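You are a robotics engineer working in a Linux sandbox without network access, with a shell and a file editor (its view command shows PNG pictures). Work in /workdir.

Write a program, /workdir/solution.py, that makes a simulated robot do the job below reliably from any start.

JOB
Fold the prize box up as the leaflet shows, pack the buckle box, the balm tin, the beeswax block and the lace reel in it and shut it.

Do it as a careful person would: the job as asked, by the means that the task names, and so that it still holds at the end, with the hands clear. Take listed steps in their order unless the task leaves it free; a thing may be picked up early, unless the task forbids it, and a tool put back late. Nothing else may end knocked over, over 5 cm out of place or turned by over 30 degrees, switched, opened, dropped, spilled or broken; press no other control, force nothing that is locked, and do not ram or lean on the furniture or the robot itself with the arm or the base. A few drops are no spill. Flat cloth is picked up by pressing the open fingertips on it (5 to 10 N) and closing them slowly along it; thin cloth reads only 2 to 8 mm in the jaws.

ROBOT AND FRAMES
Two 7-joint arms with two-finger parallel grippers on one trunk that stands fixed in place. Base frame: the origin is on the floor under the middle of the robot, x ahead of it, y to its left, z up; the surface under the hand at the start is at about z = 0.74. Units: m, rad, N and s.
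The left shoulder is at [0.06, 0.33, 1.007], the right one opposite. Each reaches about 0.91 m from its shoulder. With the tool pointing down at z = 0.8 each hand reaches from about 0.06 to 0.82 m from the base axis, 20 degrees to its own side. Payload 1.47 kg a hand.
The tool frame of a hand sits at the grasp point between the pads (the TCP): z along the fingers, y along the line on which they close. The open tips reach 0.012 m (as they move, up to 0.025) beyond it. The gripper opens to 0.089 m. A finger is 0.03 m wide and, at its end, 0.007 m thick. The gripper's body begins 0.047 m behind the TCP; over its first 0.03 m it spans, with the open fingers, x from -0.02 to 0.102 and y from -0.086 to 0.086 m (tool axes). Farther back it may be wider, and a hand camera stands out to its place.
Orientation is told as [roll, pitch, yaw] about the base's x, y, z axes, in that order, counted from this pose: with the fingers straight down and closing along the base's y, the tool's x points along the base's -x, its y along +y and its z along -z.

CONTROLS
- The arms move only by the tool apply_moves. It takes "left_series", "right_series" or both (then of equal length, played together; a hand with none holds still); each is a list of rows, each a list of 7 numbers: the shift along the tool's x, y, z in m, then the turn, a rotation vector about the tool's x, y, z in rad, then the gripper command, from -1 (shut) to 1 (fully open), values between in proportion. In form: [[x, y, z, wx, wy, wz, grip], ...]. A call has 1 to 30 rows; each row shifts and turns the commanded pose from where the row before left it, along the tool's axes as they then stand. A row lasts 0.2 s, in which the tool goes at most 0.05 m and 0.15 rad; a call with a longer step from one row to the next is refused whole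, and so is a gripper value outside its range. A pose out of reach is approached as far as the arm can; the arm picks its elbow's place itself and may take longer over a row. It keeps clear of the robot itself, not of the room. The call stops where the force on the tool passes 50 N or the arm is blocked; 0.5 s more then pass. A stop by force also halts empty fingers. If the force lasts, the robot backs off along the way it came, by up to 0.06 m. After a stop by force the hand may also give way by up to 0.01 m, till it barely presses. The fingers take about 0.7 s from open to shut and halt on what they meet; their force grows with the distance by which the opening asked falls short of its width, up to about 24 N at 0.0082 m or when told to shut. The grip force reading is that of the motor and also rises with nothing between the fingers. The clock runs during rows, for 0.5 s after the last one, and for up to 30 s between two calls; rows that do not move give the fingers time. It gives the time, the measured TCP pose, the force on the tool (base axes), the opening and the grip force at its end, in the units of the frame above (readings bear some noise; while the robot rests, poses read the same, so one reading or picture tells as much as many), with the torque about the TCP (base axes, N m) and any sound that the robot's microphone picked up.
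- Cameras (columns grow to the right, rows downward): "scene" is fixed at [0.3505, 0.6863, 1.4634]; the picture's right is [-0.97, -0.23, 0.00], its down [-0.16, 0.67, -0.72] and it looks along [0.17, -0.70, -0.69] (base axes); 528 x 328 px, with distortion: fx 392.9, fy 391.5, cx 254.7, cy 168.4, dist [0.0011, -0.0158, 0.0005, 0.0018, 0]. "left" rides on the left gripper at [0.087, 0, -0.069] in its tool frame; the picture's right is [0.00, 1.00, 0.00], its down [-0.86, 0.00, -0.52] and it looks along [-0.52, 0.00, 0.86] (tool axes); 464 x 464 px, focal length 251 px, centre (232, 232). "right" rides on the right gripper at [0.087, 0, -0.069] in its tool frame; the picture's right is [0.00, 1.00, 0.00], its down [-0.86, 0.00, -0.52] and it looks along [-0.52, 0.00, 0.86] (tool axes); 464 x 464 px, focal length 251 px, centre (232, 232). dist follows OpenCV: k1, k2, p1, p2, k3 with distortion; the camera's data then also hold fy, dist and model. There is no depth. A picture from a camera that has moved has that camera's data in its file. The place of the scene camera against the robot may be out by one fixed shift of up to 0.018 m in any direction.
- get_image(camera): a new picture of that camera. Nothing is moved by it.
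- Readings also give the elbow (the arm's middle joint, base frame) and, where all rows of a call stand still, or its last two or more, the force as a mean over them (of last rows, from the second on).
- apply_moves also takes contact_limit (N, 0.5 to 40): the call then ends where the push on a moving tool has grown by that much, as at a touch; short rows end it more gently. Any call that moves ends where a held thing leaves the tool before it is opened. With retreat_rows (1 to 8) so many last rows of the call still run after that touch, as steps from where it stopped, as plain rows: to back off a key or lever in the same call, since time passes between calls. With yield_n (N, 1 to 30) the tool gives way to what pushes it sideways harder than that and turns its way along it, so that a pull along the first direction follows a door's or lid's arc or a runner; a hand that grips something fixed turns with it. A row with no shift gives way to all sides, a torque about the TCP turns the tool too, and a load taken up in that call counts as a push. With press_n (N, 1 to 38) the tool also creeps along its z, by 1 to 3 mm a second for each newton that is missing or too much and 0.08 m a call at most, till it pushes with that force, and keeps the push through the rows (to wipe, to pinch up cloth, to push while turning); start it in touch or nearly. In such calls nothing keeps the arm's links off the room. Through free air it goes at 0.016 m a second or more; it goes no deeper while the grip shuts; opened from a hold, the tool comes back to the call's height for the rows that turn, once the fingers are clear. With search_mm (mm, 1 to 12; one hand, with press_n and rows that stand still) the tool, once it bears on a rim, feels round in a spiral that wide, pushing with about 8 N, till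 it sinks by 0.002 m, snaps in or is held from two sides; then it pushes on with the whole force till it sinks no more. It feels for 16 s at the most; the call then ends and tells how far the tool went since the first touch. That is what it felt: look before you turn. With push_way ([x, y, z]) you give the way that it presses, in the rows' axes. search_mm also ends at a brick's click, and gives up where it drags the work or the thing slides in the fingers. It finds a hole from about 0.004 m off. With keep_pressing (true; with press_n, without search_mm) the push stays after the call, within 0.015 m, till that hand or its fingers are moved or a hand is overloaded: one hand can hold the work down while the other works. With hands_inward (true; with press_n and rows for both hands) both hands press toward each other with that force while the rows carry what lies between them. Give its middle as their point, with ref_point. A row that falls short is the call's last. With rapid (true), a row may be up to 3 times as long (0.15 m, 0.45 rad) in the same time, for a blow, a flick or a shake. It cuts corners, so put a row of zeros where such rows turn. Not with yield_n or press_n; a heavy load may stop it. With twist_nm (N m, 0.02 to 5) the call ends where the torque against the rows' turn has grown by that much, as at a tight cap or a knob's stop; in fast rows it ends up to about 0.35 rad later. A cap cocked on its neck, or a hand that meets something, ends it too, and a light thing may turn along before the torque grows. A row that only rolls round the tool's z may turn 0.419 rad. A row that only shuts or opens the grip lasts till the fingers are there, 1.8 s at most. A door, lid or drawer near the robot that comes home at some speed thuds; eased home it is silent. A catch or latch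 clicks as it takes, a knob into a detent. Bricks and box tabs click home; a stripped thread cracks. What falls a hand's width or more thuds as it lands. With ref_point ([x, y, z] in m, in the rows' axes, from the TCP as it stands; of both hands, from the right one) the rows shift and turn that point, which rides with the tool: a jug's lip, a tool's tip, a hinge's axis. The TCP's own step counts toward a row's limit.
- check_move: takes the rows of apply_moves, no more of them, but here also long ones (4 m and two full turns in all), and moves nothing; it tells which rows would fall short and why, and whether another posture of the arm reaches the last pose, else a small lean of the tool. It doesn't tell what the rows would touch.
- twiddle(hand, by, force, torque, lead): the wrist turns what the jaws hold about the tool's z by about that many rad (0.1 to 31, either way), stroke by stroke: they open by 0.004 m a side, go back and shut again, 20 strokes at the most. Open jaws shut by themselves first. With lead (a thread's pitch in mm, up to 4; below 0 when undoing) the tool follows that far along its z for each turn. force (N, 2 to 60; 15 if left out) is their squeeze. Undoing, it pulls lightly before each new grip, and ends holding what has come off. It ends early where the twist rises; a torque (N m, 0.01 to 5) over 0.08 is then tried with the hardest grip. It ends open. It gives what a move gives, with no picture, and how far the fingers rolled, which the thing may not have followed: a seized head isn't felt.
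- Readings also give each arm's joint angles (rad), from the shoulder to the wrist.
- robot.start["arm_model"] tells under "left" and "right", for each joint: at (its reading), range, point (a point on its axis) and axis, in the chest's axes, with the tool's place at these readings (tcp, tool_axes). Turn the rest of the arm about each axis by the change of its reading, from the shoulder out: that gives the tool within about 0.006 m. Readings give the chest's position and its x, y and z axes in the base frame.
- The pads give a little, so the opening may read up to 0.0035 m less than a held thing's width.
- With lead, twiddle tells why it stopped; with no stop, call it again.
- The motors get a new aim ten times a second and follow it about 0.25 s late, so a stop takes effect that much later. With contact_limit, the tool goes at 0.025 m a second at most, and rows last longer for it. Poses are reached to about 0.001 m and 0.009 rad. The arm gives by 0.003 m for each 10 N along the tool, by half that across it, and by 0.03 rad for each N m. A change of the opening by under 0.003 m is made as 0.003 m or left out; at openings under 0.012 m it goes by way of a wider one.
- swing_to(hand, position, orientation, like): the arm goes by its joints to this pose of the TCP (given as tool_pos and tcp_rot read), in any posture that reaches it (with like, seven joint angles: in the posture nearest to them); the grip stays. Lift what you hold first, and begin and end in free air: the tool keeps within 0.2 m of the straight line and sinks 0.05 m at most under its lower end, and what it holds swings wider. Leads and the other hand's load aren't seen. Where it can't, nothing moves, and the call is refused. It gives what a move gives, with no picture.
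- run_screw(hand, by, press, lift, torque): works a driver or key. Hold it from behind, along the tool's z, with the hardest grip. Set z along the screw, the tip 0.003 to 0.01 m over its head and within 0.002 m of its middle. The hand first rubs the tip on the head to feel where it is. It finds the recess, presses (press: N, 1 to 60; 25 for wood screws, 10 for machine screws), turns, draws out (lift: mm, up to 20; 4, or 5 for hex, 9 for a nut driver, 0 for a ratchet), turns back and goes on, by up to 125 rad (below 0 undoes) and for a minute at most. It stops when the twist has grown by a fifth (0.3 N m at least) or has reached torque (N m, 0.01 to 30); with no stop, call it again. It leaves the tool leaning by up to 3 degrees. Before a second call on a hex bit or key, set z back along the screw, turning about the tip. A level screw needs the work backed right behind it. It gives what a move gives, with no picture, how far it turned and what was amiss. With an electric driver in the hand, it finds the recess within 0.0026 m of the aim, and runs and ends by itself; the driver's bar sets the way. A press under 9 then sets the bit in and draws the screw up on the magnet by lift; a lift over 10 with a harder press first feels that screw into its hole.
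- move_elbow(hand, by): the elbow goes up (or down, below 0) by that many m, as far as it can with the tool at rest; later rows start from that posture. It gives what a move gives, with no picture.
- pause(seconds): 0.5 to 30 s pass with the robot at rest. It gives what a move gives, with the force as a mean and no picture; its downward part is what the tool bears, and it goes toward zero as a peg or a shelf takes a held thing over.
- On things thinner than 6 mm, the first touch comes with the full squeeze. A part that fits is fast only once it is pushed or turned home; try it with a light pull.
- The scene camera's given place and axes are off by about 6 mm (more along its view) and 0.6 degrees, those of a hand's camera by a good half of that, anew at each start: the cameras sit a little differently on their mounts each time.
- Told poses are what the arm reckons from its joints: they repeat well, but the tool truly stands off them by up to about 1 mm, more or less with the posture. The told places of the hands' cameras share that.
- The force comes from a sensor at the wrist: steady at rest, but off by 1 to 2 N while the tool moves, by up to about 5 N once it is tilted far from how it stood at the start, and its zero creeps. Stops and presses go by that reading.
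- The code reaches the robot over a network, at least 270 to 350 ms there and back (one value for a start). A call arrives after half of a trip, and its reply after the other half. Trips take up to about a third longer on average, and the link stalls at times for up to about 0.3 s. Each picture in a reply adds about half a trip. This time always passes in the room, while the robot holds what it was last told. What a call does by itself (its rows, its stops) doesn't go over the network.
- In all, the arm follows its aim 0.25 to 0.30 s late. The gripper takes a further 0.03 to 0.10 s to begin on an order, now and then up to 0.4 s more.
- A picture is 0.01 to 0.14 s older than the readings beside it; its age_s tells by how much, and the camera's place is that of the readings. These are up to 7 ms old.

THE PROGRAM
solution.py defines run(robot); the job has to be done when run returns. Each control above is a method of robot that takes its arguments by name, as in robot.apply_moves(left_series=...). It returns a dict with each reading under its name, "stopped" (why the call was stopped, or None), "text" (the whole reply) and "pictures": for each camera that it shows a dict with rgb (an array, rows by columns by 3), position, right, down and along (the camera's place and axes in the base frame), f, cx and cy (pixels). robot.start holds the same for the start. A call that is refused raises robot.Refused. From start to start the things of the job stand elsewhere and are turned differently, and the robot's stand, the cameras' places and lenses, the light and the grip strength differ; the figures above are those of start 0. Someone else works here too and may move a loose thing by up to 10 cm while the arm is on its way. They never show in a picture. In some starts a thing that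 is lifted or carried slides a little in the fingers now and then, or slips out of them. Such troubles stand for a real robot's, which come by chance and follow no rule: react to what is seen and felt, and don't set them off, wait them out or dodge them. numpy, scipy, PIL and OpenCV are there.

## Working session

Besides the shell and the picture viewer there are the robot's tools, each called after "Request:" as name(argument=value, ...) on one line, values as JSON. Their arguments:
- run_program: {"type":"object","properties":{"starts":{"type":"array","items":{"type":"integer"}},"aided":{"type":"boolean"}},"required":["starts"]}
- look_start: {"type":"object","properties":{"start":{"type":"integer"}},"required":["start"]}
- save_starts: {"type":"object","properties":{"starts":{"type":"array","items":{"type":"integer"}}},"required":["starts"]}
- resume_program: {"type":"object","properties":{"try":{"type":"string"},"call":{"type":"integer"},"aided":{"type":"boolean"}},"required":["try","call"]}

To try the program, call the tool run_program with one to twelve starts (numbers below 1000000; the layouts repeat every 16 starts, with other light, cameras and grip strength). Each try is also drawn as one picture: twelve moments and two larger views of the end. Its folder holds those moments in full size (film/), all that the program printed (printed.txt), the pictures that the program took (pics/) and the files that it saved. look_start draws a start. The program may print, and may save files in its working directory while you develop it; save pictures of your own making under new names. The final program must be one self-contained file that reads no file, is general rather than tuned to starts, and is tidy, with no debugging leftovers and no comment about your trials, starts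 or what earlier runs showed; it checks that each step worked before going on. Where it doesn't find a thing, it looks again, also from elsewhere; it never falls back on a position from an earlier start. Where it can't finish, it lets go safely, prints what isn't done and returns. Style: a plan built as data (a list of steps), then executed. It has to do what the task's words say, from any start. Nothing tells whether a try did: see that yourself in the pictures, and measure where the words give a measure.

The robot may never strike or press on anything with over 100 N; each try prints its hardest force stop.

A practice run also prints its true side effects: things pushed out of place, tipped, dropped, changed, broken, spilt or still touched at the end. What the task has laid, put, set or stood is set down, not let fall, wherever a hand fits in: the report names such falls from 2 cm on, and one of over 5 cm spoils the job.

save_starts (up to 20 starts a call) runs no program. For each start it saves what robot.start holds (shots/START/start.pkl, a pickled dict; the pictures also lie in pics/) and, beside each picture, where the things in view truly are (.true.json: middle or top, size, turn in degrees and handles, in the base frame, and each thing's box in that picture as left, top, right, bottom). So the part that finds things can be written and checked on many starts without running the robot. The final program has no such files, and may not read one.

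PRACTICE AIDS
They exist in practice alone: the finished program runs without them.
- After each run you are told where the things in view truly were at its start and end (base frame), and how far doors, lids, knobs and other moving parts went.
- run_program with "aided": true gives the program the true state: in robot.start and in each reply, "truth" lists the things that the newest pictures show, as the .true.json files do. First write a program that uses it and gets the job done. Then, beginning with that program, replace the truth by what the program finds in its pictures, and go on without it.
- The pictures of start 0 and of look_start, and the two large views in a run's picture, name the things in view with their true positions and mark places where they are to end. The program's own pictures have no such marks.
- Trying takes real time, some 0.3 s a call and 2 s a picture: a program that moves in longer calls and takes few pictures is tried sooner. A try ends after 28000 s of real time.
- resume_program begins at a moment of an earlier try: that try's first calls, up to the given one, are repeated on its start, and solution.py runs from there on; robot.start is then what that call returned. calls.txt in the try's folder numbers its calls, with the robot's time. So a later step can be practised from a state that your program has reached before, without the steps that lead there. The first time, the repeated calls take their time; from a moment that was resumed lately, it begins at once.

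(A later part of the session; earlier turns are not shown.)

Request:
run_program(starts=[18,19,22,25], aided=true)

```text
start 18: the program ran to its end; ended at 877 s after 331 calls; force stops 0; side effects: none; picture: runs/052_start18/film.png
truly, at the start (base frame, m): prize box middle [0.481, -0.193, 0.741], turned -109.0 degrees; buckle box middle [0.438, 0.113, 0.762], turned 73.0 degrees; prize box inside top [0.483, -0.194, 0.743], turned -109.0 degrees; balm tin middle [0.543, 0.082, 0.762], turned 73.0 degrees; beeswax block middle [0.572, 0.177, 0.761], turned 73.0 degrees; lace reel middle [0.467, 0.209, 0.762], turned 73.0 degrees; small prize board middle [0.5, 0.147, 0.746], turned 73.0 degrees; prize box front wall middle [0.386, -0.16, 0.741], turned to -0.0 degrees (shut 90.0, open 0.0); prize box wall top middle [0.359, -0.151, 0.741], turned to -0.0 degrees (shut 90.0, open 0.0); prize box right front ear middle [0.347, -0.27, 0.741], turned to -0.0 degrees (shut 90.0, open 0.0); prize box inner wall middle [0.333, -0.142, 0.741], turned to 0.0 degrees (shut 90.0, open 0.0); prize box right side middle [0.443, -0.303, 0.741], turned to 0.0 degrees (shut 90.0, open 0.0); prize box left front ear middle [0.422, -0.05, 0.741], turned to -0.0 degrees (shut 90.0, open 0.0); prize box left side middle [0.519, -0.084, 0.741], turned to 0.0 degrees (shut 90.0, open 0.0); prize box back wall middle [0.577, -0.226, 0.741], turned to -0.0 degrees (shut 90.0, open 0.0); prize box right back ear middle [0.539, -0.336, 0.741], turned to 0.0 degrees (shut 90.0, open 0.0)
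truly, at the end (base frame, m): lace reel middle [0.359, -0.104, 0.753], turned -180.0 degrees; prize box back wall middle [0.405, -0.207, 0.766], turned to 87.2 degrees (shut 90.0, open 0.0); prize box lid middle [0.405, -0.136, 0.794], turned to 90.1 degrees (shut 90.0, open 0.0); prize box left lid wing middle [0.491, -0.132, 0.775], turned to 93.1 degrees (shut 90.0, open 0.0); prize box left side middle [0.497, -0.129, 0.766], turned to 89.5 degrees (shut 90.0, open 0.0); small prize board middle [0.5, 0.147, 0.746], turned 73.0 degrees; prize box right lid wing middle [0.319, -0.133, 0.775], turned to 93.6 degrees (shut 90.0, open 0.0); prize box right side middle [0.313, -0.129, 0.766], turned to 89.4 degrees (shut 90.0, open 0.0); prize box lid flap middle [0.405, -0.064, 0.777], turned to 89.0 degrees (shut 90.0, open 0.0); prize box wall top middle [0.405, -0.056, 0.791], turned to 87.2 degrees (shut 90.0, open 0.0); prize box front wall middle [0.405, -0.052, 0.766], turned to 89.4 degrees (shut 90.0, open 0.0)
truly, parts that move: prize box front wall turns from 90 (shut) to 0 (open) degrees: -0 at the start, -0 to 90.9 on the way, 89.4 at the end; prize box wall top turns from 90 (shut) to 0 (open) degrees: -0 at the start, -0 to 97.3 on the way, 87.2 at the end; prize box right front ear turns from 90 (shut) to 0 (open) degrees: -0 at the start, -42.1 to 145.6 on the way, 89.6 at the end; prize box inner wall turns from 90 (shut) to 0 (open) degrees: 0 at the start, -0.1 to 107.5 on the way, 91.9 at the end; prize box right side turns from 90 (shut) to 0 (open) degrees: 0 at the start, 0 to 150 on the way, 89.4 at the end; prize box left front ear turns from 90 (shut) to 0 (open) degrees: -0 at the start, -56.5 to 139.7 on the way, 89.6 at the end; prize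 box left side turns from 90 (shut) to 0 (open) degrees: 0 at the start, 0 to 154 on the way, 89.5 at the end; prize box back wall turns from 90 (shut) to 0 (open) degrees: -0 at the start, -0 to 90.5 on the way, 87.2 at the end
  look 331 t=876 [ 404. -130. -180.] s=0.00/0 err(1.2,1.5,0.2) BW=88/87 FL=71/89

start 19: the program ran to its end; ended at 917 s after 359 calls; force stops 0; side effects: none; picture: runs/052_start19/film.png
truly, at the start (base frame, m): prize box middle [0.57, -0.238, 0.741], turned -166.0 degrees; buckle box middle [0.661, 0.116, 0.762], turned -180.0 degrees; prize box inside top [0.571, -0.24, 0.743], turned -166.0 degrees; balm tin middle [0.661, 0.226, 0.762], turned -180.0 degrees; beeswax block middle [0.561, 0.226, 0.761], turned -180.0 degrees; lace reel middle [0.561, 0.116, 0.762], turned -180.0 degrees; prize box right front ear middle [0.433, -0.167, 0.741], turned to -0.0 degrees (shut 90.0, open 0.0); prize box right side middle [0.458, -0.267, 0.741], turned to 0.0 degrees (shut 90.0, open 0.0); prize box front wall middle [0.545, -0.14, 0.741], turned to -0.0 degrees (shut 90.0, open 0.0); prize box wall top middle [0.538, -0.113, 0.741], turned to -0.0 degrees (shut 90.0, open 0.0); prize box inner wall middle [0.532, -0.086, 0.741], turned to -0.0 degrees (shut 90.0, open 0.0); small prize board middle [0.611, 0.166, 0.746], turned -180.0 degrees; prize box right back ear middle [0.482, -0.364, 0.741], turned to 0.0 degrees (shut 90.0, open 0.0); prize box back wall middle [0.595, -0.336, 0.741], turned to -0.0 degrees (shut 90.0, open 0.0); prize box left front ear middle [0.658, -0.11, 0.741], turned to -0.0 degrees (shut 90.0, open 0.0); prize box left side middle [0.683, -0.21, 0.741], turned to 0.0 degrees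 (shut 90.0, open 0.0)
truly, at the end (base frame, m): lace reel middle [0.405, -0.074, 0.753], turned -73.0 degrees; prize box back wall middle [0.449, -0.175, 0.766], turned to 87.1 degrees (shut 90.0, open 0.0); prize box lid middle [0.449, -0.105, 0.795], turned to 89.3 degrees (shut 90.0, open 0.0); prize box left side middle [0.541, -0.097, 0.766], turned to 89.1 degrees (shut 90.0, open 0.0); prize box right lid wing middle [0.363, -0.101, 0.776], turned to 91.4 degrees (shut 90.0, open 0.0); small prize board middle [0.611, 0.166, 0.746], turned -180.0 degrees; prize box right side middle [0.357, -0.098, 0.766], turned to 89.3 degrees (shut 90.0, open 0.0)
truly, parts that move: prize box right front ear turns from 90 (shut) to 0 (open) degrees: -0 at the start, -51.9 to 142.3 on the way, 89.6 at the end; prize box right side turns from 90 (shut) to 0 (open) degrees: 0 at the start, 0 to 152.6 on the way, 89.3 at the end; prize box front wall turns from 90 (shut) to 0 (open) degrees: -0 at the start, -0 to 91.3 on the way, 89.4 at the end; prize box wall top turns from 90 (shut) to 0 (open) degrees: -0 at the start, -0.1 to 94.5 on the way, 86.4 at the end; prize box inner wall turns from 90 (shut) to 0 (open) degrees: -0 at the start, -0.6 to 108.4 on the way, 92.7 at the end; prize box right back ear turns from 90 (shut) to 0 (open) degrees: 0 at the start, -51.8 to 148 on the way, 89.4 at the end; prize box back wall turns from 90 (shut) to 0 (open) degrees: -0 at the start, -0 to 90.5 on the way, 87.1 at the end; prize box left front ear turns from 90 (shut) to 0 (open) degrees: -0 at the start, -41 to 140.6 on the way, 89.6 at the end
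  look 19 t=44 [ 483. -201. -119.] s=0.94/844 err(6.3,-3.3,-0.7)
  look 28 t=66 [ 463. -166.  -98.] s=0.95/935 err(6.5,-5.4,-0.3)
  look 37 t=85 [ 463. -163.  -92.] s=0.95/1059 err(6.6,-5.9,0.4)
  look 250 t=657 [ 435. -168.  -87.] s=0.96/1450 err(0.8,-2.1,0.2) LW=105/92
  look 256 t=676 [ 449.  -97. -180.] s=0.97/1438 err(0.2,0.9,0.1) LW=106/92
  look 279 t=729 [ 449.  -95. -180.] s=0.99/1462 err(1.0,0.5,0.0) FL=72/72 LW=106/92
  look 288 t=754 [ 449.  -96. -180.] s=0.96/1360 err(0.5,0.2,-0.3) BW=35/36 LW=108/92
  look 300 t=779 [ 449.  -97. -180.] s=0.97/1303 err(0.3,0.9,-0.3) LW=109/92
  look 313 t=807 [ 448.  -97. -180.] s=0.97/1327 err(0.7,0.7,-0.2) LW=108/92
  look 325 t=834 [ 449.  -97. -180.] s=0.96/1317 err(0.3,0.8,-0.2) LW=108/92
  look 342 t=867 [ 448.  -97. -180.] s=0.96/1302 err(0.6,0.8,-0.2) LW=108/92
  look 356 t=908 [ 448.  -96. -180.] s=0.84/1740 err(0.7,-0.8,-0.1) BW=82/87 LID=90/89 FL=73/90 LW=109/92
  look 359 t=916 [ 448.  -99. -180.] s=0.00/0 err(0.5,1.8,0.1) BW=88/87 FL=73/90 LW=109/92

start 22: the program ran to its end; ended at 508 s after 187 calls; force stops 0; side effects: none; picture: runs/052_start22/film.png
truly, at the start (base frame, m): prize box middle [0.367, -0.328, 0.741], turned -153.0 degrees; buckle box middle [0.571, 0.062, 0.762], turned -118.0 degrees; prize box inside top [0.368, -0.33, 0.743], turned -153.0 degrees; balm tin middle [0.474, 0.115, 0.762], turned -118.0 degrees; beeswax block middle [0.427, 0.027, 0.761], turned -118.0 degrees; lace reel middle [0.524, -0.026, 0.762], turned -118.0 degrees; prize box left side middle [0.47, -0.275, 0.741], turned to 0.0 degrees (shut 90.0, open 0.0); prize box left back ear middle [0.516, -0.365, 0.741], turned to 0.0 degrees (shut 90.0, open 0.0); prize box back wall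 middle [0.414, -0.418, 0.741], turned to -0.0 degrees (shut 90.0, open 0.0); prize box left lid wing middle [0.553, -0.458, 0.741], turned to 0.0 degrees (shut 90.0, open 0.0); prize box lid middle [0.458, -0.504, 0.741], turned to 0.0 degrees (shut 90.0, open 0.0); prize box left front ear middle [0.423, -0.184, 0.741], turned to -0.0 degrees (shut 90.0, open 0.0); prize box front wall middle [0.321, -0.238, 0.741], turned to -0.0 degrees (shut 90.0, open 0.0); prize box right back ear middle [0.311, -0.471, 0.741], turned to 0.0 degrees (shut 90.0, open 0.0); prize box right side middle [0.264, -0.382, 0.741], turned to 0.0 degrees (shut 90.0, open 0.0); prize box wall top middle [0.308, -0.214, 0.741], turned to -0.0 degrees (shut 90.0, open 0.0)
truly, at the end (base frame, m): prize box middle [0.366, -0.303, 0.742], turned -81.0 degrees; buckle box middle [0.571, 0.062, 0.762], turned -118.0 degrees; prize box inside top [0.368, -0.303, 0.743], turned -81.0 degrees; balm tin middle [0.474, 0.115, 0.762], turned -118.0 degrees; beeswax block middle [0.427, 0.027, 0.761], turned -118.0 degrees; lace reel middle [0.524, -0.026, 0.762], turned -118.0 degrees; prize box right side middle [0.38, -0.394, 0.766], turned to 90.0 degrees (shut 90.0, open 0.0); prize box right front ear middle [0.297, -0.378, 0.766], turned to 77.1 degrees (shut 90.0, open 0.0); small prize board middle [0.503, 0.042, 0.746], turned -118.0 degrees; prize box right back ear middle [0.452, -0.355, 0.766], turned to 82.3 degrees (shut 90.0, open 0.0); prize box left side middle [0.352, -0.213, 0.766], turned to 90.8 degrees (shut 90.0, open 0.0); prize box left back ear middle [0.431, -0.229, 0.766], turned to 85.2 degrees (shut 90.0, open 0.0); prize box front wall middle [0.266, -0.319, 0.742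], turned to -0.0 degrees (shut 90.0, open 0.0); prize box wall top middle [0.238, -0.323, 0.741], turned to 0.0 degrees (shut 90.0, open 0.0); prize box inner wall middle [0.211, -0.327, 0.741], turned to -0.0 degrees (shut 90.0, open 0.0); prize box left front ear middle [0.281, -0.253, 0.766], turned to 83.5 degrees (shut 90.0, open 0.0)
truly, parts that move: prize box left side turns from 90 (shut) to 0 (open) degrees: 0 at the start, 0 to 153 on the way, 90.8 at the end; prize box left back ear turns from 90 (shut) to 0 (open) degrees: 0 at the start, -53.1 to 150 on the way, 85.2 at the end; prize box back wall turns from 90 (shut) to 0 (open) degrees: -0 at the start, -0 to 0.1 on the way, -0 at the end; prize box left lid wing turns from 90 (shut) to 0 (open) degrees: 0 at the start, 0 to 0.1 on the way, 0.1 at the end; prize box lid turns from 90 (shut) to 0 (open) degrees: 0 at the start, 0 to 0 on the way, 0 at the end; prize box left front ear turns from 90 (shut) to 0 (open) degrees: -0 at the start, -53.2 to 147 on the way, 83.5 at the end; prize box front wall turns from 90 (shut) to 0 (open) degrees: -0 at the start, -0 to 0.1 on the way, -0 at the end; prize box right back ear turns from 90 (shut) to 0 (open) degrees: 0 at the start, -50.8 to 144.2 on the way, 82.3 at the end
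  look 73 t=172 [ 365. -313.  -83.] s=0.94/1200 err(-1.2,-2.4,-0.2) RS=102/91 RFE=-32/-27 RBE=-30/-27
   ! press 363.7 right hand out of reach, approached as far as the arm can: row 5 (row 5: joint 4 at its end (1 is at the shoulder); short by 0.005 m and 0.0 rad)
roll the front over and lock its tabs: the right hand did not reach its place
   ! press 397.6 right hand out of reach, approached as far as the arm can: row 5 (row 5: joint 4 at its end (1 is at the shoulder); short by 0.005 m and 0.0 rad)
roll the front over and lock its tabs: the right hand did not reach its place
   ! press 431.3 right hand out of reach, approached as far as the arm can: row 5 (row 5: joint 2, 4 at its end (1 is at the shoulder); short by 0.006 m and 0.017 rad)
roll the front over and lock its tabs: the right hand did not reach its place
   ! press 464.6 right hand out of reach, approached as far as the arm can: row 5 (row 5: joint 2, 4 at its end (1 is at the shoulder); short by 0.006 m and 0.017 rad)
roll the front over and lock its tabs: the right hand did not reach its place
   ! press 497.2 right hand out of reach, approached as far as the arm can: row 5 (row 5: joint 2, 4 at its end (1 is at the shoulder); short by 0.007 m and 0.017 rad)
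roll the front over and lock its tabs: the right hand did not reach its place
Not done: roll the front over and lock its tabs; raise the back wall; lay the lid back; fold up the right wing; fold up the left wing; fold up the flap; raise the lid; pack the buckle box; pack the balm tin; pack the beeswax block; pack the lace reel; shut the lid

start 25: the program ran to its end; ended at 1349 s after 542 calls; force stops 0; side effects: none; picture: runs/052_start25/film.png
truly, at the start (base frame, m): prize box middle [0.541, -0.157, 0.741], turned 159.0 degrees; buckle box middle [0.742, 0.161, 0.762], turned 126.0 degrees; prize box inside top [0.541, -0.159, 0.743], turned 159.0 degrees; balm tin middle [0.831, 0.226, 0.762], turned 126.0 degrees; beeswax block middle [0.772, 0.307, 0.761], turned 126.0 degrees; lace reel middle [0.683, 0.242, 0.762], turned 126.0 degrees; prize box right side middle [0.432, -0.117, 0.741], turned to 0.0 degrees (shut 90.0, open 0.0); prize box right back ear middle [0.397, -0.211, 0.741], turned to 0.0 degrees (shut 90.0, open 0.0); prize box back wall middle [0.505, -0.252, 0.741], turned to -0.0 degrees (shut 90.0, open 0.0); prize box right front ear middle [0.469, -0.021, 0.741], turned to -0.0 degrees (shut 90.0, open 0.0); prize box right lid wing middle [0.372, -0.308, 0.741], turned to 0.0 degrees (shut 90.0, open 0.0); prize box front wall middle [0.577, -0.063, 0.741], turned to -0.0 degrees (shut 90.0, open 0.0); prize box lid middle [0.472, -0.342, 0.741], turned to -0.0 degrees (shut 90.0, open 0.0); prize box wall top middle [0.587, -0.037, 0.741], turned to -0.0 degrees (shut 90.0, open 0.0); prize box left side middle [0.65, -0.198, 0.741], turned to 0.0 degrees (shut 90.0, open 0.0); prize box left back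 ear middle [0.614, -0.293, 0.741], turned to 0.0 degrees (shut 90.0, open 0.0)
truly, at the end (base frame, m): prize box middle [0.499, -0.067, 0.741], turned 180.0 degrees; buckle box middle [0.532, -0.043, 0.753], turned 180.0 degrees; prize box inside top [0.499, -0.068, 0.743], turned 180.0 degrees; balm tin middle [0.831, 0.226, 0.762], turned 126.0 degrees; beeswax block middle [0.772, 0.307, 0.761], turned 126.0 degrees; lace reel middle [0.683, 0.242, 0.762], turned 126.0 degrees; prize box lid flap middle [0.498, -0.293, 0.873], turned to 71.8 degrees (shut 90.0, open 0.0); prize box lid middle [0.499, -0.241, 0.812], turned to -0.4 degrees (shut 90.0, open 0.0); prize box right lid wing middle [0.413, -0.232, 0.829], turned to 93.2 degrees (shut 90.0, open 0.0); prize box left lid wing middle [0.585, -0.233, 0.829], turned to 93.1 degrees (shut 90.0, open 0.0); prize box wall top middle [0.499, 0.007, 0.791], turned to 85.5 degrees (shut 90.0, open 0.0); prize box back wall middle [0.499, -0.163, 0.756], turned to 36.2 degrees (shut 90.0, open 0.0); prize box front wall middle [0.499, 0.01, 0.766], turned to 89.4 degrees (shut 90.0, open 0.0); prize box inner wall middle [0.499, 0.003, 0.767], turned to 93.6 degrees (shut 90.0, open 0.0); prize box left back ear middle [0.563, -0.142, 0.766], turned to 84.8 degrees (shut 90.0, open 0.0); small prize board middle [0.753, 0.231, 0.746], turned 126.0 degrees
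truly, parts that move: prize box right side turns from 90 (shut) to 0 (open) degrees: 0 at the start, 0 to 153.6 on the way, 90.4 at the end; prize box right back ear turns from 90 (shut) to 0 (open) degrees: 0 at the start, -55.3 to 150 on the way, 86.2 at the end; prize box back wall turns from 90 (shut) to 0 (open) degrees: -0 at the start, -0 to 89.3 on the way, 36.2 at the end; prize box right front ear turns from 90 (shut) to 0 (open) degrees: -0 at the start, -55.4 to 145.1 on the way, 89.6 at the end; prize box right lid wing turns from 90 (shut) to 0 (open) degrees: 0 at the start, 0 to 155.8 on the way, 93.2 at the end; prize box front wall turns from 90 (shut) to 0 (open) degrees: -0 at the start, -0 to 90.7 on the way, 89.4 at the end; prize box lid turns from 90 (shut) to 0 (open) degrees: -0 at the start, -3 to -0 on the way, -0.4 at the end; prize box wall top turns from 90 (shut) to 0 (open) degrees: -0 at the start, -0.5 to 98 on the way, 85.5 at the end
fold up the right side: the box does not come to its place
  look 61 t=139 [ 489. -122.  -98.] s=0.88/1017 err(4.5,1.2,0.4) RS=55/0
   ! press 158.7 left hand out of reach, approached as far as the arm can: row 14 (row 14: the arm would meet the other arm; short by 0.011 m and 0.07 rad)
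fold up the right side: the left hand did not reach its place
  look 74 t=173 [ 485. -121.  -98.] s=0.90/1005 err(4.5,-2.1,0.3) RS=55/0
fold up the right side: not done yet
fold up the left side: the left side slips off the finger
  look 133 t=350 [ 489. -122.  -98.] s=0.86/1110 err(1.3,-0.9,0.2) RS=93/92 LS=50/5 RFE=-35/-30
  look 143 t=386 [ 490. -122.  -98.] s=0.85/1159 err(2.3,-2.0,0.3) LS=51/4 RFE=-37/-30 LFE=-19/0 LBE=-4/0
fold up the left side: not done yet
fold up the left side: not done yet
  look 338 t=915 [472. -88. -90.] s=0.96/1414 err(2.3,0.2,-0.1) LBE=75/84 BW=6/7 LW=106/93
  look 345 t=936 [ 497.  -67. -180.] s=0.99/1405 err(0.4,2.5,0.0) LBE=75/84 LW=107/93
  look 370 t=1002 [ 498.  -66. -180.] s=0.99/1352 err(1.0,1.9,-0.0) LBE=75/84 FL=75/72 LW=104/93
pack the balm tin: the balm tin is not to be seen
pack the balm tin: the balm tin is not to be seen
pack the balm tin: the balm tin is not to be seen
pack the balm tin: the balm tin is not to be seen
pack the balm tin: the balm tin is not to be seen
Not done: pack the balm tin; pack the beeswax block; pack the lace reel; shut the lid
```

```bash
cd /workdir; ls runs | tail -4; cut -c1-150 runs/052_start25/moves.txt | head -100
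```

```text
052_start18
052_start19
052_start22
052_start25
[0] fold up the right side (call 0) q77,-26,-61,121,-24,74,-154 q83,-24,-49,119,-18,78,-140
1 go t=2.0 L(330,211,320) e1 R(330,-260,320) e0 box(541,-157) 159/0 
4 go t=5.6 L(580,209,320) e1 R(580,-260,320) e1 q129,-25,-105,85,-24,89,-156 box(541,-157) 159/0 
5 unwind t=7.9 L(579,210,320) e0 box(541,-157) 159/0 
6 unwind t=12.0 R(580,-260,320) e0 box(541,-157) 159/0 
9 press t=23.3 L(-39,-7,10) e1 R(42,236,54) e1 box(1,-1) -0/0 
10 press t=25.0 L(-38,-7,10) e0 R(41,236,10) e0 box(1,-1) -0/0 
11 press t=26.4 L(-38,-7,5) e3 lF(2,-1,4) R(42,236,5) e2 rF(6,2,14) box(1,0) -0/0 
12 press t=27.5 L(-39,-7,5) e5 lF(2,0,6) R(41,236,5) e1 rF(1,0,2) box(1,0) -0/0 
13 press t=28.6 L(-39,-7,5) e6 lF(3,-0,8) R(41,236,5) e3 rF(6,3,15) box(0,-0) -0/0 
14 press t=29.7 L(-39,-7,5) e6 lF(4,-1,8) R(41,236,5) e1 rF(1,0,2) box(0,-0) -0/0 
15 drag t=34.3 L(26,-44,6) e9 lF(-2,0,6) R(-169,117,4) e1 box(42,-11) 19/0 
16 drag t=36.0 L(-38,-7,11) e1 R(42,236,12) e0 box(-2,-8) -50/0 
17 go t=38.8 L(-212,-228,200) e0 R(64,60,220) e1 box(-2,-8) -50/0 
18 unwind t=42.1 R(64,60,219) e0 box(-2,-8) -50/0 
  look 19 t=42 [ 507. -133. -182.] s=0.77/628 err(-1.7,1.4,0.5)
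20 press t=49.8 L(-34,-5,10) e0 R(42,238,10) e1 box(2,-1) -0/0 
21 press t=51.2 L(-34,-5,6) e3 lF(1,-1,5) R(41,238,5) e3 rF(2,-0,6) box(1,-1) -0/0 
22 press t=52.3 L(-34,-5,5) e5 lF(2,-2,7) R(41,238,5) e4 rF(3,0,7) box(1,-1) -0/0 
23 press t=53.6 L(-34,-5,5) e6 lF(2,-3,8) R(41,238,5) e4 rF(4,0,9) box(1,-1) -0/0 
24 drag t=57.7 L(2,-36,6) e7 lF(-2,-1,7) R(-195,123,5) e4 rF(3,3,9) box(7,-11) 33/0 
25 drag t=59.4 L(-33,-6,12) e1 R(42,239,12) e1 box(-8,1) -35/0 
26 go t=63.2 L(-279,-133,200) e1 R(64,60,219) e1 box(-8,1) -35/0 
27 unwind t=65.8 L(-280,-134,200) e0 box(-8,1) -35/0 
  look 28 t=66 [ 498. -123. -148.] s=0.87/674 err(0.6,1.2,0.3)
29 press t=73.4 L(-26,-6,10) e1 R(47,243,10) e0 box(-1,-1) -0/0 
30 press t=74.7 L(-26,-6,5) e3 lF(-0,-1,4) R(46,242,5) e2 rF(1,-0,3) box(-1,-1) -0/0 
31 press t=75.8 L(-26,-5,5) e5 lF(1,-4,8) R(46,242,5) e4 rF(2,-1,7) box(-1,-1) -0/0 
32 press t=76.9 L(-26,-5,5) e6 lF(0,-4,7) R(46,242,5) e5 rF(4,-2,9) box(-1,-1) -0/0 
33 press t=78.0 L(-26,-5,5) e6 lF(1,-2,8) R(46,242,5) e5 rF(4,-2,9) box(-1,-1) -0/0 
34 drag t=81.7 L(-7,-30,5) e8 lF(-5,-0,8) R(-175,164,5) e6 rF(3,3,8) box(2,-11) 28/0 
35 drag t=83.4 L(-27,-6,12) e0 R(47,243,12) e0 box(-5,-1) -30/0 
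36 go t=86.8 L(-311,-10,200) e1 R(63,59,219) e1 box(-5,-1) -30/0 
37 unwind t=89.2 R(64,60,219) e0 box(-5,-1) -30/0 
  look 38 t=89 [ 490. -116. -119.] s=0.94/677 err(0.3,1.8,0.8)
39 press t=97.4 L(-23,-7,10) e0 R(49,242,10) e1 box(-0,-2) -1/0 
40 press t=98.6 L(-23,-7,5) e3 lF(-1,-2,5) R(49,243,5) e3 rF(1,-1,4) box(-1,-1) -1/0 
41 press t=99.8 L(-23,-7,5) e4 lF(-1,-3,7) R(48,243,5) e5 rF(2,-3,7) box(0,-0) -1/0 
42 press t=100.9 L(-23,-7,5) e5 lF(-1,-3,8) R(48,243,5) e6 rF(2,-3,9) box(0,-0) -1/0 
43 drag t=103.2 L(-15,-13,5) e7 lF(-3,1,7) R(-71,239,5) e6 rF(5,1,9) box(1,0) 13/0 
44 drag t=104.9 L(-22,-8,12) e1 R(48,242,11) e1 box(-4,-2) -16/0 
45 go t=108.4 L(-311,-10,200) e1 R(64,59,220) e1 box(-4,-2) -16/0 
  look 46 t=108 [ 490. -117. -106.] s=0.90/800 err(0.1,1.9,0.2)
47 press t=116.4 L(-21,-8,11) e1 R(50,244,10) e0 box(-0,-2) -0/0 
48 press t=117.7 L(-21,-7,6) e3 lF(-1,-1,4) R(51,244,5) e2 rF(1,-1,3) box(-0,-2) -0/0 
49 press t=118.9 L(-21,-7,5) e5 lF(-2,-2,8) R(50,244,5) e5 rF(2,-2,6) box(-0,-2) -0/0 
50 press t=120.0 L(-21,-7,5) e6 lF(-1,-2,8) R(50,245,5) e6 rF(2,-3,8) box(-0,-2) -0/0 
51 press t=121.1 L(-21,-7,5) e6 lF(-2,-3,10) R(50,245,5) e6 rF(2,-4,9) box(-0,-1) -0/0 
52 drag t=122.8 L(-16,-8,6) e7 lF(-3,1,8) R(-13,252,5) e7 rF(4,0,8) box(1,1) 7/0 
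53 drag t=124.5 L(-21,-8,12) e0 R(50,244,12) e0 box(-3,-2) -8/0 
54 go t=128.2 L(-310,-10,200) e0 R(64,60,220) e1 box(-3,-2) -8/0 
  look 55 t=128 [ 489. -120.  -98.] s=0.90/853 err(3.2,1.2,0.4)
56 let_go t=130.5 L(-306,-50,200) e0 R(55,69,220) e0 box(-3,-1) -0/0 
57 withdraw t=131.8 L(-306,-50,200) e0 box(-3,-1) -0/0 
58 withdraw t=134.9 R(307,33,201) e2 box(-3,-1) -0/0 
59 withdraw t=136.1 L(-306,-50,200) e0 box(-3,-1) -0/0 
60 go t=139.4 L(-306,-50,201) e1 R(64,60,220) e1 box(-3,-1) -0/0 
  look 61 t=139 [ 489. -122.  -98.] s=0.88/1017 err(4.5,1.2,0.4) RS=55/0
62 go t=143.7 L(-64,61,219) e1 R(308,32,200) e1 box(-4,-1) -0/0 
64 go t=147.5 L(-306,-50,200) e1 R(64,59,219) e1 box(-4,-1) -0/0 
66 go t=154.2 L(-306,-50,200) e0 R(-64,60,219) e0 box(-4,-1) -0/0 
68 press t=158.7 L(-73,-10,105) e114 lF(-2,-0,0) rF(2,1,-0) box(-4,2) -0/0 left hand out of reach, approached as far as the arm can: row 14 (row 14: t
69 let_go t=160.4 L(-73,-10,105) e0 lF(-2,-0,0) R(-64,63,219) e0 rF(2,1,-0) box(-4,2) -0/0 
70 withdraw t=163.0 L(-305,-47,202) e2 box(-4,2) -0/0 
71 withdraw t=165.7 R(308,36,201) e1 box(-4,2) -0/0 
72 withdraw t=167.0 L(-306,-47,200) e0 box(-4,2) -0/0 
73 go t=173.0 L(-306,-47,200) e0 R(63,60,220) e1 box(-4,2) -0/0 
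  look 74 t=173 [ 485. -121.  -98.] s=0.90/1005 err(4.5,-2.1,0.3) RS=55/0
75 press t=177.6 L(-6,-0,13) e1 box(-5,2) -0/0 
76 press t=179.1 L(-5,1,9) e8 lF(-2,-4,12) box(-4,3) -0/0 
77 press t=180.4 L(-5,1,9) e12 lF(-4,-7,19) box(-4,3) -0/0 
78 press t=181.5 L(-5,1,9) e14 lF(-5,-8,22) box(-3,3) -0/0 
79 crease t=185.6 lF(-4,-7,22) R(137,-0,8) e0 box(-3,3) -0/0 
80 crease t=189.6 lF(-4,-7,22) R(62,-0,18) e1 box(-3,3) -0/0 
81 crease t=192.4 lF(-4,-6,22) box(-3,4) -0/0 
    felt 156.0 152.5
82 crease t=199.2 lF(-3,-6,21) box(-3,4) -0/0 
83 crease t=202.3 lF(-3,-6,21) R(130,-0,75) e0 box(-3,4) -0/0 
84 go t=206.0 L(-306,-47,200) e0 R(64,60,219) e0 box(-4,3) -0/0 
85 unwind t=208.1 L(-306,-46,200) e0 box(-4,3) -0/0 
  look 86 t=208 [ 487. -122.  -98.] s=0.88/1017 err(4.6,-1.2,0.2) RS=-9/0 RFE=-20/0
87 press t=213.1 L(-6,-1,14) e1 R(124,-0,23) e0 w50 box(-5,1) -0/0 
88 press t=214.6 L(-5,1,9) e7 lF(-2,-3,10) box(-4,2) -0/0 
89 press t=215.8 L(-5,1,9) e12 lF(-4,-6,18) box(-4,2) -0/0 
90 press t=216.9 L(-5,1,8) e14 lF(-6,-8,23) box(-3,2) -0/0 
91 catch t=219.0 L(-5,1,8) e16 lF(-1,-2,20) R(124,0,1) e2 w50 rF(0,-1,4) box(-3,2) -0/0 
92 catch t=220.9 lF(-1,-2,20) R(115,0,0) e2 w51 rF(3,-0,4) box(-3,2) -0/0 
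93 catch t=222.2 lF(-1,-2,20) R(112,1,0) e3 w51 rF(3,1,4) box(-3,2) -0/0 
94 catch t=223.6 lF(-1,-2,20) R(111,1,0) e5 w52 rF(8,1,3) box(-3,2) -0/0 
    felt -3.6 6.2
95 fold t=229.1 lF(-1,-2,20) R(110,1,0) e5 w52 rF(9,-0,5) box(-3,2) -0/0 
96 fold t=233.3 lF(-2,-2,20) R(79,0,50) e0 w50 box(-4,2) -0/0 RS=2 
97 fold t=240.2 lF(-1,-2,20) R(113,0,1) e2 w51 rF(2,-1,4) box(-4,2) -0/0 
98 fold t=241.7 lF(-2,-2,20) R(110,1,0) e6 w52 rF(9,-0,5) box(-4,2) -0/0 
99 fold t=246.0 lF(-2,-3,20) R(82,1,50) e3 w51 rF(5,-2,3) box(-4,2) -1/0 RS=68 
100 fold t=247.3 lF(-2,-3,21) R(76,-0,43) e3 w51 rF(5,-0,0) box(-4,2) -1/0 RS=72 
101 fold t=250.2 lF(-2,-3,20) R(89,0,69) e1 w26 box(-4,2) -1/0 RS=52 
102 fold t=251.5 lF(-2,-3,20) R(89,-0,69) e1 box(-4,2) -1/0 
103 crease t=253.3 lF(-2,-3,21) R(133,0,8) e0 box(-4,2) -1/0 
104 crease t=257.2 lF(-2,-2,20) R(63,0,23) e6 rF(9,-5,11) box(-4,3) -1/0 RS=143 RFE=-18 RBE=-18 
```

```bash
cd /workdir; cut -c1-150 runs/052_start25/moves.txt | sed -n '101,215p' | grep -vE "press|withdraw|let_go|unwind| go " ; for s in 18 19 22 25; do echo $s; grep -E " drag | fold " runs/052_start$s/moves.txt | grep -E "drag|w5[0-9]" | cut -c1-120 | grep -vE "drag.*,1[12]\) e" | head -24; done
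```

```text
105 crease t=260.0 lF(-2,-2,20) rF(7,-3,8) box(-4,3) -0/0 RS=146 RFE=-27 RBE=-27 
    felt 156.0 145.7
106 crease t=261.3 lF(-2,-2,20) R(61,1,20) e6 rF(9,-4,11) box(-4,3) -0/0 RS=148 RFE=-30 RBE=-30 
107 crease t=264.2 lF(-2,-2,20) rF(7,-2,9) box(-4,3) -0/0 RS=150 RFE=-41 RBE=-41 
    felt 160.0 149.2
108 crease t=265.3 lF(-2,-2,20) R(60,1,19) e5 rF(8,-2,8) box(-4,3) -0/0 RFE=-45 RBE=-45 
109 crease t=268.2 lF(-2,-2,20) rF(6,-1,7) box(-4,3) -0/0 RS=153 RFE=-52 RBE=-52 
    felt 161.9 152.0
110 crease t=275.1 lF(-2,-2,20) rF(6,-1,6) box(-4,3) -0/0 RFE=-55 RBE=-55 
111 crease t=278.4 lF(-2,-2,19) R(126,-0,75) e1 box(-4,3) -0/0 RS=92 RFE=-30 RBE=-30 
  look 113 t=282 [ 487. -121.  -98.] s=0.89/1120 err(3.7,-1.2,0.2) RS=97/92 RFE=-26/-30 RBE=-29/-30
[1] fold up the left side (call 113) q19,-5,-1,123,-0,62,101 q9,1,1,115,14,61,-78
117 catch t=294.5 L(-123,-0,1) e3 w51 lF(-0,-1,3) R(6,1,8) e11 rF(1,-3,18) box(-5,2) -0/0 
118 catch t=296.5 L(-119,1,0) e6 w52 lF(-7,-1,5) rF(1,-3,18) box(-5,2) -0/0 
119 catch t=297.6 L(-119,1,0) e7 w52 lF(-9,-2,6) rF(1,-3,18) box(-5,2) -0/0 
    felt 4.4 8.2
120 fold t=303.1 L(-117,1,1) e6 w52 lF(-7,-1,5) rF(2,-2,20) box(-3,2) -0/0 
121 fold t=307.4 L(-87,-1,50) e1 w50 rF(2,-2,20) box(-3,2) -0/0 
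122 fold t=314.3 L(-123,0,1) e3 w51 lF(-3,-2,6) rF(2,-2,20) box(-3,2) -0/0 
123 fold t=316.0 L(-117,2,0) e7 w52 lF(-9,-2,7) rF(2,-2,19) box(-3,2) -0/0 
124 fold t=320.2 L(-88,-0,49) e1 w50 rF(2,-3,20) box(-3,2) -0/0 
125 fold t=327.2 L(-122,0,1) e3 w51 lF(-2,-1,5) rF(2,-2,19) box(-3,2) -0/0 
126 fold t=328.9 L(-117,1,0) e8 w53 lF(-10,-1,6) rF(2,-2,19) box(-3,3) -0/0 
127 fold t=333.1 L(-87,-0,49) e1 w50 rF(3,-2,20) box(-1,3) -0/0 LS=5 
  look 133 t=350 [ 489. -122.  -98.] s=0.86/1110 err(1.3,-0.9,0.2) RS=93/92 LS=50/5 RFE=-35/-30
137 crease t=363.4 L(-136,0,9) e1 rF(5,-7,22) box(-2,3) -0/0 
138 crease t=367.5 L(-63,-0,17) e1 rF(4,-6,21) box(-2,3) -0/0 
139 crease t=370.3 rF(4,-6,21) box(-3,3) -0/0 
    felt 156.0 152.8
140 crease t=377.1 rF(3,-6,20) box(-3,3) -0/0 
141 crease t=380.3 L(-130,-0,74) e1 rF(3,-5,20) box(-3,3) -0/0 
  look 143 t=386 [ 490. -122.  -98.] s=0.85/1159 err(2.3,-2.0,0.3) LS=51/4 RFE=-37/-30 LFE=-19/0 LBE=-4/0
147 crease t=399.3 L(-136,0,8) e0 rF(4,-7,20) box(-2,3) -0/0 
148 crease t=403.2 L(-63,0,17) e1 rF(4,-7,21) box(-2,3) -0/0 
149 crease t=406.0 rF(4,-6,21) box(-2,3) -0/0 
    felt 156.0 153.0
150 crease t=412.8 rF(3,-6,20) box(-3,4) -0/0 
151 crease t=416.1 L(-130,0,75) e1 rF(2,-5,20) box(-3,4) -0/0 
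  look 153 t=422 [ 491. -122.  -97.] s=0.85/1112 err(2.4,-1.3,0.5) LS=0/4 LFE=-3/0 LBE=-6/0
157 catch t=434.7 L(-124,-0,1) e2 w51 lF(-1,-2,5) R(5,1,8) e11 rF(0,-1,18) box(-2,2) -1/0 
158 catch t=436.6 L(-117,1,1) e4 w52 lF(-5,-2,5) rF(0,-1,18) box(-2,2) -1/0 
159 catch t=437.7 L(-117,1,1) e7 w52 lF(-8,-3,6) rF(0,-1,18) box(-2,2) -1/0 
160 catch t=438.9 L(-117,1,0) e8 w52 lF(-9,-3,5) rF(0,-1,18) box(-2,2) -1/0 
    felt 2.6 9.1
161 fold t=444.6 L(-113,1,1) e5 w52 lF(-6,-1,6) rF(2,-1,18) box(-1,3) -1/0 LS=15 
162 fold t=448.9 L(-86,-0,49) e1 w51 lF(-3,0,-2) rF(2,-1,19) box(-1,3) -1/0 LS=69 
163 fold t=450.2 L(-80,1,45) e3 w51 lF(-4,-0,1) rF(2,-1,19) box(-1,3) -1/0 LS=73 
164 fold t=453.2 L(-95,-0,69) e0 w26 rF(2,-1,18) box(-1,3) -1/0 LS=52 
165 fold t=454.5 L(-95,-0,69) e1 rF(2,-1,18) box(-1,3) -1/0 
166 crease t=456.4 L(-139,-1,8) e1 rF(1,-2,18) box(-1,3) -1/0 
167 crease t=460.4 L(-69,1,22) e6 lF(-9,-5,10) rF(1,-1,18) box(-1,3) -1/0 LS=143 LFE=-15 LBE=-15 
168 crease t=463.2 lF(-7,-4,8) rF(1,-1,18) box(-1,3) -1/0 LS=145 LFE=-24 LBE=-24 
    felt 156.0 144.8
169 crease t=464.5 L(-68,2,21) e7 lF(-8,-4,10) rF(2,-1,18) box(-1,3) -1/0 LS=147 LFE=-28 LBE=-28 
170 crease t=467.3 lF(-8,-4,10) rF(2,-1,18) box(-1,3) -1/0 LFE=-30 LBE=-30 
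    felt 160.0 147.3
171 crease t=468.6 L(-66,2,19) e7 lF(-9,-5,12) rF(2,-1,18) box(-1,3) -1/0 LS=149 LFE=-36 LBE=-36 
172 crease t=471.4 lF(-7,-3,8) rF(2,-1,18) box(0,3) -1/0 LS=154 LFE=-54 LBE=-54 
    felt 163.3 153.0
173 crease t=478.2 lF(-6,-2,6) rF(2,-1,18) box(0,4) -1/0 LFE=-58 LBE=-58 
174 crease t=481.5 L(-133,-0,74) e1 rF(2,-1,18) box(0,4) -1/0 LS=92 LFE=-31 LBE=-31 
  look 176 t=488 [ 492. -124.  -98.] s=0.91/1402 err(1.3,-1.2,0.1) LS=94/92 RFE=-36/-30 LFE=-29/-31 LBE=-29/-31
[2] turn in the left ears (call 176) q-8,-5,26,122,2,62,9 q16,2,-6,114,14,61,-79
180 turn_ears t=500.0 L(-140,81,14) e0 rF(1,-4,11) box(-1,2) -0/0 
181 turn_ears t=504.9 L(-60,55,14) e1 rF(1,-4,10) box(-1,2) -0/0 LS=88 LBE=147 
182 turn_ears t=508.7 rF(1,-3,10) box(-1,2) -0/0 
183 turn_ears t=511.5 L(-76,105,75) e0 rF(0,-2,9) box(-1,2) -0/0 LBE=84 
184 turn_ears t=514.1 L(-140,-81,14) e0 rF(1,-3,10) box(-1,2) -0/0 
185 turn_ears t=519.1 L(-59,-54,14) e1 rF(1,-2,9) box(-1,2) -0/0 LFE=139 
186 turn_ears t=523.0 rF(1,-2,9) box(-1,2) -0/0 
187 turn_ears t=525.8 L(-77,-106,74) e1 rF(0,-2,9) box(-1,2) -0/0 LFE=80 
  look 189 t=532 [ 492. -125.  -98.] s=0.91/1076 err(2.3,-1.9,0.2) LS=88/86 LFE=84/80 LBE=76/84
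[3] turn in the right ears (call 189) q7,-5,11,123,1,62,100 q16,2,-6,114,14,61,-79
194 turn_ears t=544.3 lF(-3,-3,11) R(140,80,13) e1 box(-2,2) -0/0 
195 turn_ears t=549.4 lF(-3,-3,11) R(59,55,14) e0 box(-1,3) -0/0 RS=87 RBE=150 
196 turn_ears t=553.4 lF(-3,-3,10) box(-1,3) -0/0 
197 turn_ears t=556.0 lF(-2,-3,10) R(76,105,75) e1 box(-1,3) -0/0 RBE=86 
198 turn_ears t=558.8 lF(-2,-3,10) R(141,-81,13) e1 box(-1,3) -0/0 
199 turn_ears t=563.7 lF(-2,-2,10) R(58,-55,14) e1 box(-1,3) -0/0 RFE=145 
200 turn_ears t=567.5 lF(-2,-2,10) box(-1,3) -0/0 
201 turn_ears t=570.2 lF(-2,-2,10) R(77,-106,75) e1 box(-1,3) -0/0 RFE=83 
  look 204 t=578 [ 492. -126.  -98.] s=0.96/971 err(2.0,-2.4,0.2) RFE=85/83 LFE=86/80 RBE=83/86 LBE=76/84
[4] roll the front over and lock its tabs (call 204) q7,-5,12,122,1,62,100 q25,2,-15,114,15,61,-79
18
14 drag t=30.7 L(5,-78,5) e8 lF(-1,3,8) R(-5,188,5) e9 rF(3,3,8) box(8,-57) 14/0 
32 fold t=74.0 lF(-2,-2,19) R(114,2,0) e5 w53 rF(8,-2,11) box(-1,3) -0/0 
33 fold t=78.2 lF(-2,-2,19) R(82,-0,49) e0 w50 box(-1,3) -0/0 
34 fold t=85.1 lF(-2,-2,19) R(119,0,0) e3 w52 rF(4,-4,11) box(-1,3) -0/0 
35 fold t=86.6 lF(-2,-2,19) R(113,1,-0) e6 w52 rF(9,-2,8) box(-1,3) -0/0 
36 fold t=90.9 lF(-3,-2,20) R(87,2,51) e4 w52 rF(6,-2,5) box(-1,3) -0/0 RS=62 
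37 fold t=92.8 lF(-5,-2,20) R(79,3,46) e5 w52 rF(4,2,5) box(-3,4) -0/0 RS=82 
56 fold t=146.7 L(-116,1,0) e6 w52 lF(-8,-2,6) rF(0,-1,21) box(-2,1) -0/0 
57 fold t=151.0 L(-83,-0,49) e0 w50 rF(0,-2,21) box(-1,1) -0/0 
58 fold t=157.9 L(-118,1,1) e3 w50 lF(-2,0,4) rF(0,-1,21) box(-1,1) -0/0 
59 fold t=159.4 L(-115,2,0) e7 w52 lF(-10,-3,7) rF(0,-1,21) box(-1,1) -0/0 
60 fold t=163.7 L(-84,0,49) e0 w50 rF(2,-2,21) box(0,1) -0/0 LS=5 
61 fold t=170.6 L(-118,1,1) e3 w50 lF(-2,-1,4) rF(2,-2,22) box(0,1) -0/0 
62 fold t=172.3 L(-114,2,0) e7 w52 lF(-9,-2,7) rF(2,-2,21) box(0,1) -0/0 
63 fold t=176.6 L(-86,1,47) e4 w50 lF(-2,1,-2) rF(2,-2,22) box(0,1) -0/0 LS=66 
64 fold t=178.0 L(-81,1,43) e4 w50 lF(-4,-0,1) rF(3,-2,21) box(0,1) -0/0 LS=70 
188 fold t=513.2 lF(-1,-2,18) R(100,213,0) e9 w52 rF(10,0,2) box(-2,2) -0/6 RW=10 
189 fold t=516.9 lF(-2,-2,18) R(78,211,39) e3 w50 rF(3,1,-2) box(-2,2) -0/6 RW=66 
190 fold t=518.2 lF(-1,-2,18) R(74,211,34) e3 w50 rF(4,0,1) box(-2,2) -0/6 RW=69 
211 fold t=574.7 L(-98,213,0) e6 w52 lF(-9,-4,6) rF(2,-1,17) box(-0,4) -0/7 LW=8 
212 fold t=578.4 L(-79,212,37) e4 w51 lF(-3,1,-1) rF(2,-2,18) box(-0,4) -0/7 LW=60 
213 fold t=579.7 L(-74,213,32) e4 w51 lF(-4,0,1) rF(2,-1,18) box(-0,4) -0/7 LW=64 
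243 fold t=659.0 lF(2,-4,19) R(-1,284,0) e6 w50 rF(1,11,4) box(-3,1) -0/8 FL=15 
244 fold t=662.7 lF(2,-2,18) R(0,259,41) e1 w50 rF(-0,2,-3) box(-3,1) -0/8 FL=70 
19
14 drag t=34.1 L(87,-80,9) e8 lF(-1,2,8) R(-127,72,4) e7 rF(1,4,8) box(70,-64) 47/0 
25 drag t=61.0 L(-36,-54,4) e7 lF(2,2,8) R(-95,203,4) e7 rF(1,3,7) box(-28,-29) 21/0 
34 drag t=80.0 L(-19,-13,4) e7 lF(3,2,8) R(16,249,4) e7 rF(3,1,9) box(-7,7) 7/0 
52 fold t=120.8 lF(-4,-3,19) R(113,0,-0) e5 w52 rF(8,0,1) box(-2,3) -0/0 
53 fold t=125.0 lF(-4,-3,19) R(82,0,50) e1 w50 rF(1,-0,-1) box(-2,3) -0/0 
54 fold t=131.8 lF(-3,-3,19) R(116,0,-0) e1 w50 rF(1,-1,2) box(-2,3) -0/0 
55 fold t=133.3 lF(-4,-3,19) R(112,0,-0) e6 w53 rF(11,-1,2) box(-2,3) -0/0 
56 fold t=137.7 lF(-4,-3,19) R(81,0,50) e1 w50 rF(1,-0,-1) box(-2,3) -0/0 RS=25 
57 fold t=144.5 lF(-3,-3,18) R(116,0,0) e1 w51 rF(2,-1,3) box(-2,3) -0/0 RS=14 
58 fold t=146.2 lF(-3,-3,18) R(110,1,-0) e5 w52 rF(9,-1,4) box(-2,3) -0/0 
59 fold t=150.4 lF(-3,-2,18) R(82,0,49) e1 w51 rF(3,-0,-4) box(-2,3) -0/0 RS=70 
60 fold t=151.6 lF(-3,-2,18) R(77,2,45) e3 w51 rF(5,0,-1) box(-2,3) -0/0 RS=75 
81 fold t=207.5 L(-114,0,-1) e7 w52 lF(-8,-2,5) rF(2,-2,18) box(-0,2) -0/0 LS=2 
82 fold t=211.8 L(-84,-0,50) e1 w50 rF(2,-2,18) box(1,2) -0/0 
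83 fold t=218.6 L(-118,-0,-0) e1 w50 lF(-1,0,2) rF(2,-2,18) box(1,2) -0/0 
84 fold t=220.3 L(-113,-0,-1) e7 w52 lF(-9,-3,6) rF(2,-2,18) box(1,2) -0/0 
85 fold t=224.5 L(-87,-0,48) e4 w51 lF(-4,1,-0) rF(3,-1,18) box(1,2) -0/0 LS=65 
86 fold t=225.8 L(-80,-1,43) e3 w51 lF(-4,0,0) rF(3,-1,17) box(1,2) -0/0 LS=70 
211 fold t=554.5 lF(-3,-1,18) R(99,212,-1) e9 w52 rF(9,1,2) box(-3,2) 0/6 RW=10 
212 fold t=558.0 lF(-3,-1,18) R(77,211,39) e3 w50 rF(3,0,-3) box(-3,2) 0/6 RW=66 
213 fold t=559.2 lF(-3,-1,18) R(73,212,35) e3 w51 rF(4,1,-0) box(-3,2) 0/6 RW=68 
235 fold t=615.7 L(-100,212,-1) e7 w52 lF(-10,-4,3) rF(2,-2,18) box(-0,3) -1/7 LW=8 
236 fold t=619.4 L(-80,212,37) e4 w51 lF(-3,-0,-2) rF(2,-2,19) box(-0,3) -1/7 LW=63 
237 fold t=620.8 L(-76,212,33) e3 w51 lF(-4,-0,0) rF(2,-2,18) box(-0,3) -1/7 LW=66 
22
13 drag t=28.0 L(-14,-31,4) e8 lF(-3,-2,8) R(-209,139,4) e5 rF(4,4,8) box(-13,-8) 37/0 
23 drag t=51.4 L(-7,-19,5) e7 lF(-3,1,7) R(-107,227,4) e7 rF(5,2,8) box(-1,2) 19/0 
32 drag t=72.3 L(-8,-15,4) e7 lF(-3,1,7) R(-21,252,4) e6 rF(4,-1,9) box(5,4) 9/0 
33 drag t=74.0 L(-16,-14,13) e1 R(56,245,13) e1 box(2,2) -10/0 
41 drag t=90.8 L(-12,-14,4) e7 lF(-3,0,8) R(18,253,4) e7 rF(5,-1,9) box(5,4) 5/0 
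59 fold t=133.8 lF(-3,-1,20) R(116,1,-0) e3 w52 rF(6,-1,2) box(5,3) 0/0 RS=17 
60 fold t=138.1 lF(-3,-2,21) R(86,-0,49) e0 w51 rF(2,-1,-3) box(5,3) 0/0 RS=72 
61 fold t=139.4 lF(-3,-1,20) R(82,2,46) e4 w51 rF(4,-0,2) box(5,3) 0/0 RS=75 
81 fold t=194.6 L(-110,1,-0) e3 w52 lF(-6,-1,5) rF(1,-2,22) box(2,2) 0/0 LS=14 
82 fold t=198.9 L(-81,0,48) e2 w51 lF(-2,-0,-3) rF(1,-2,22) box(2,2) 0/0 LS=70 
83 fold t=200.3 L(-75,1,46) e3 w51 lF(-4,-0,2) rF(1,-2,23) box(2,2) 0/0 LS=77 
131 drag t=342.8 L(-17,-16,5) e7 lF(-1,3,7) R(33,248,4) e8 rF(5,-1,8) box(-1,2) 3/0 
25
15 drag t=34.3 L(26,-44,6) e9 lF(-2,0,6) R(-169,117,4) e1 box(42,-11) 19/0 
24 drag t=57.7 L(2,-36,6) e7 lF(-2,-1,7) R(-195,123,5) e4 rF(3,3,9) box(7,-11) 33/0 
34 drag t=81.7 L(-7,-30,5) e8 lF(-5,-0,8) R(-175,164,5) e6 rF(3,3,8) box(2,-11) 28/0 
43 drag t=103.2 L(-15,-13,5) e7 lF(-3,1,7) R(-71,239,5) e6 rF(5,1,9) box(1,0) 13/0 
52 drag t=122.8 L(-16,-8,6) e7 lF(-3,1,8) R(-13,252,5) e7 rF(4,0,8) box(1,1) 7/0 
95 fold t=229.1 lF(-1,-2,20) R(110,1,0) e5 w52 rF(9,-0,5) box(-3,2) -0/0 
96 fold t=233.3 lF(-2,-2,20) R(79,0,50) e0 w50 box(-4,2) -0/0 RS=2 
97 fold t=240.2 lF(-1,-2,20) R(113,0,1) e2 w51 rF(2,-1,4) box(-4,2) -0/0 
98 fold t=241.7 lF(-2,-2,20) R(110,1,0) e6 w52 rF(9,-0,5) box(-4,2) -0/0 
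99 fold t=246.0 lF(-2,-3,20) R(82,1,50) e3 w51 rF(5,-2,3) box(-4,2) -1/0 RS=68 
100 fold t=247.3 lF(-2,-3,21) R(76,-0,43) e3 w51 rF(5,-0,0) box(-4,2) -1/0 RS=72 
120 fold t=303.1 L(-117,1,1) e6 w52 lF(-7,-1,5) rF(2,-2,20) box(-3,2) -0/0 
121 fold t=307.4 L(-87,-1,50) e1 w50 rF(2,-2,20) box(-3,2) -0/0 
122 fold t=314.3 L(-123,0,1) e3 w51 lF(-3,-2,6) rF(2,-2,20) box(-3,2) -0/0 
123 fold t=316.0 L(-117,2,0) e7 w52 lF(-9,-2,7) rF(2,-2,19) box(-3,2) -0/0 
124 fold t=320.2 L(-88,-0,49) e1 w50 rF(2,-3,20) box(-3,2) -0/0 
125 fold t=327.2 L(-122,0,1) e3 w51 lF(-2,-1,5) rF(2,-2,19) box(-3,2) -0/0 
126 fold t=328.9 L(-117,1,0) e8 w53 lF(-10,-1,6) rF(2,-2,19) box(-3,3) -0/0 
127 fold t=333.1 L(-87,-0,49) e1 w50 rF(3,-2,20) box(-1,3) -0/0 LS=5 
161 fold t=444.6 L(-113,1,1) e5 w52 lF(-6,-1,6) rF(2,-1,18) box(-1,3) -1/0 LS=15 
162 fold t=448.9 L(-86,-0,49) e1 w51 lF(-3,0,-2) rF(2,-1,19) box(-1,3) -1/0 LS=69 
163 fold t=450.2 L(-80,1,45) e3 w51 lF(-4,-0,1) rF(2,-1,19) box(-1,3) -1/0 LS=73 
210 drag t=590.8 L(-23,-11,5) e6 lF(0,2,6) R(16,249,5) e8 rF(5,-2,9) box(-6,1) 4/0 
299 fold t=809.9 lF(-2,-1,18) R(98,213,-0) e10 w52 rF(9,-3,5) box(-5,-0) -0/5 RW=8 
```

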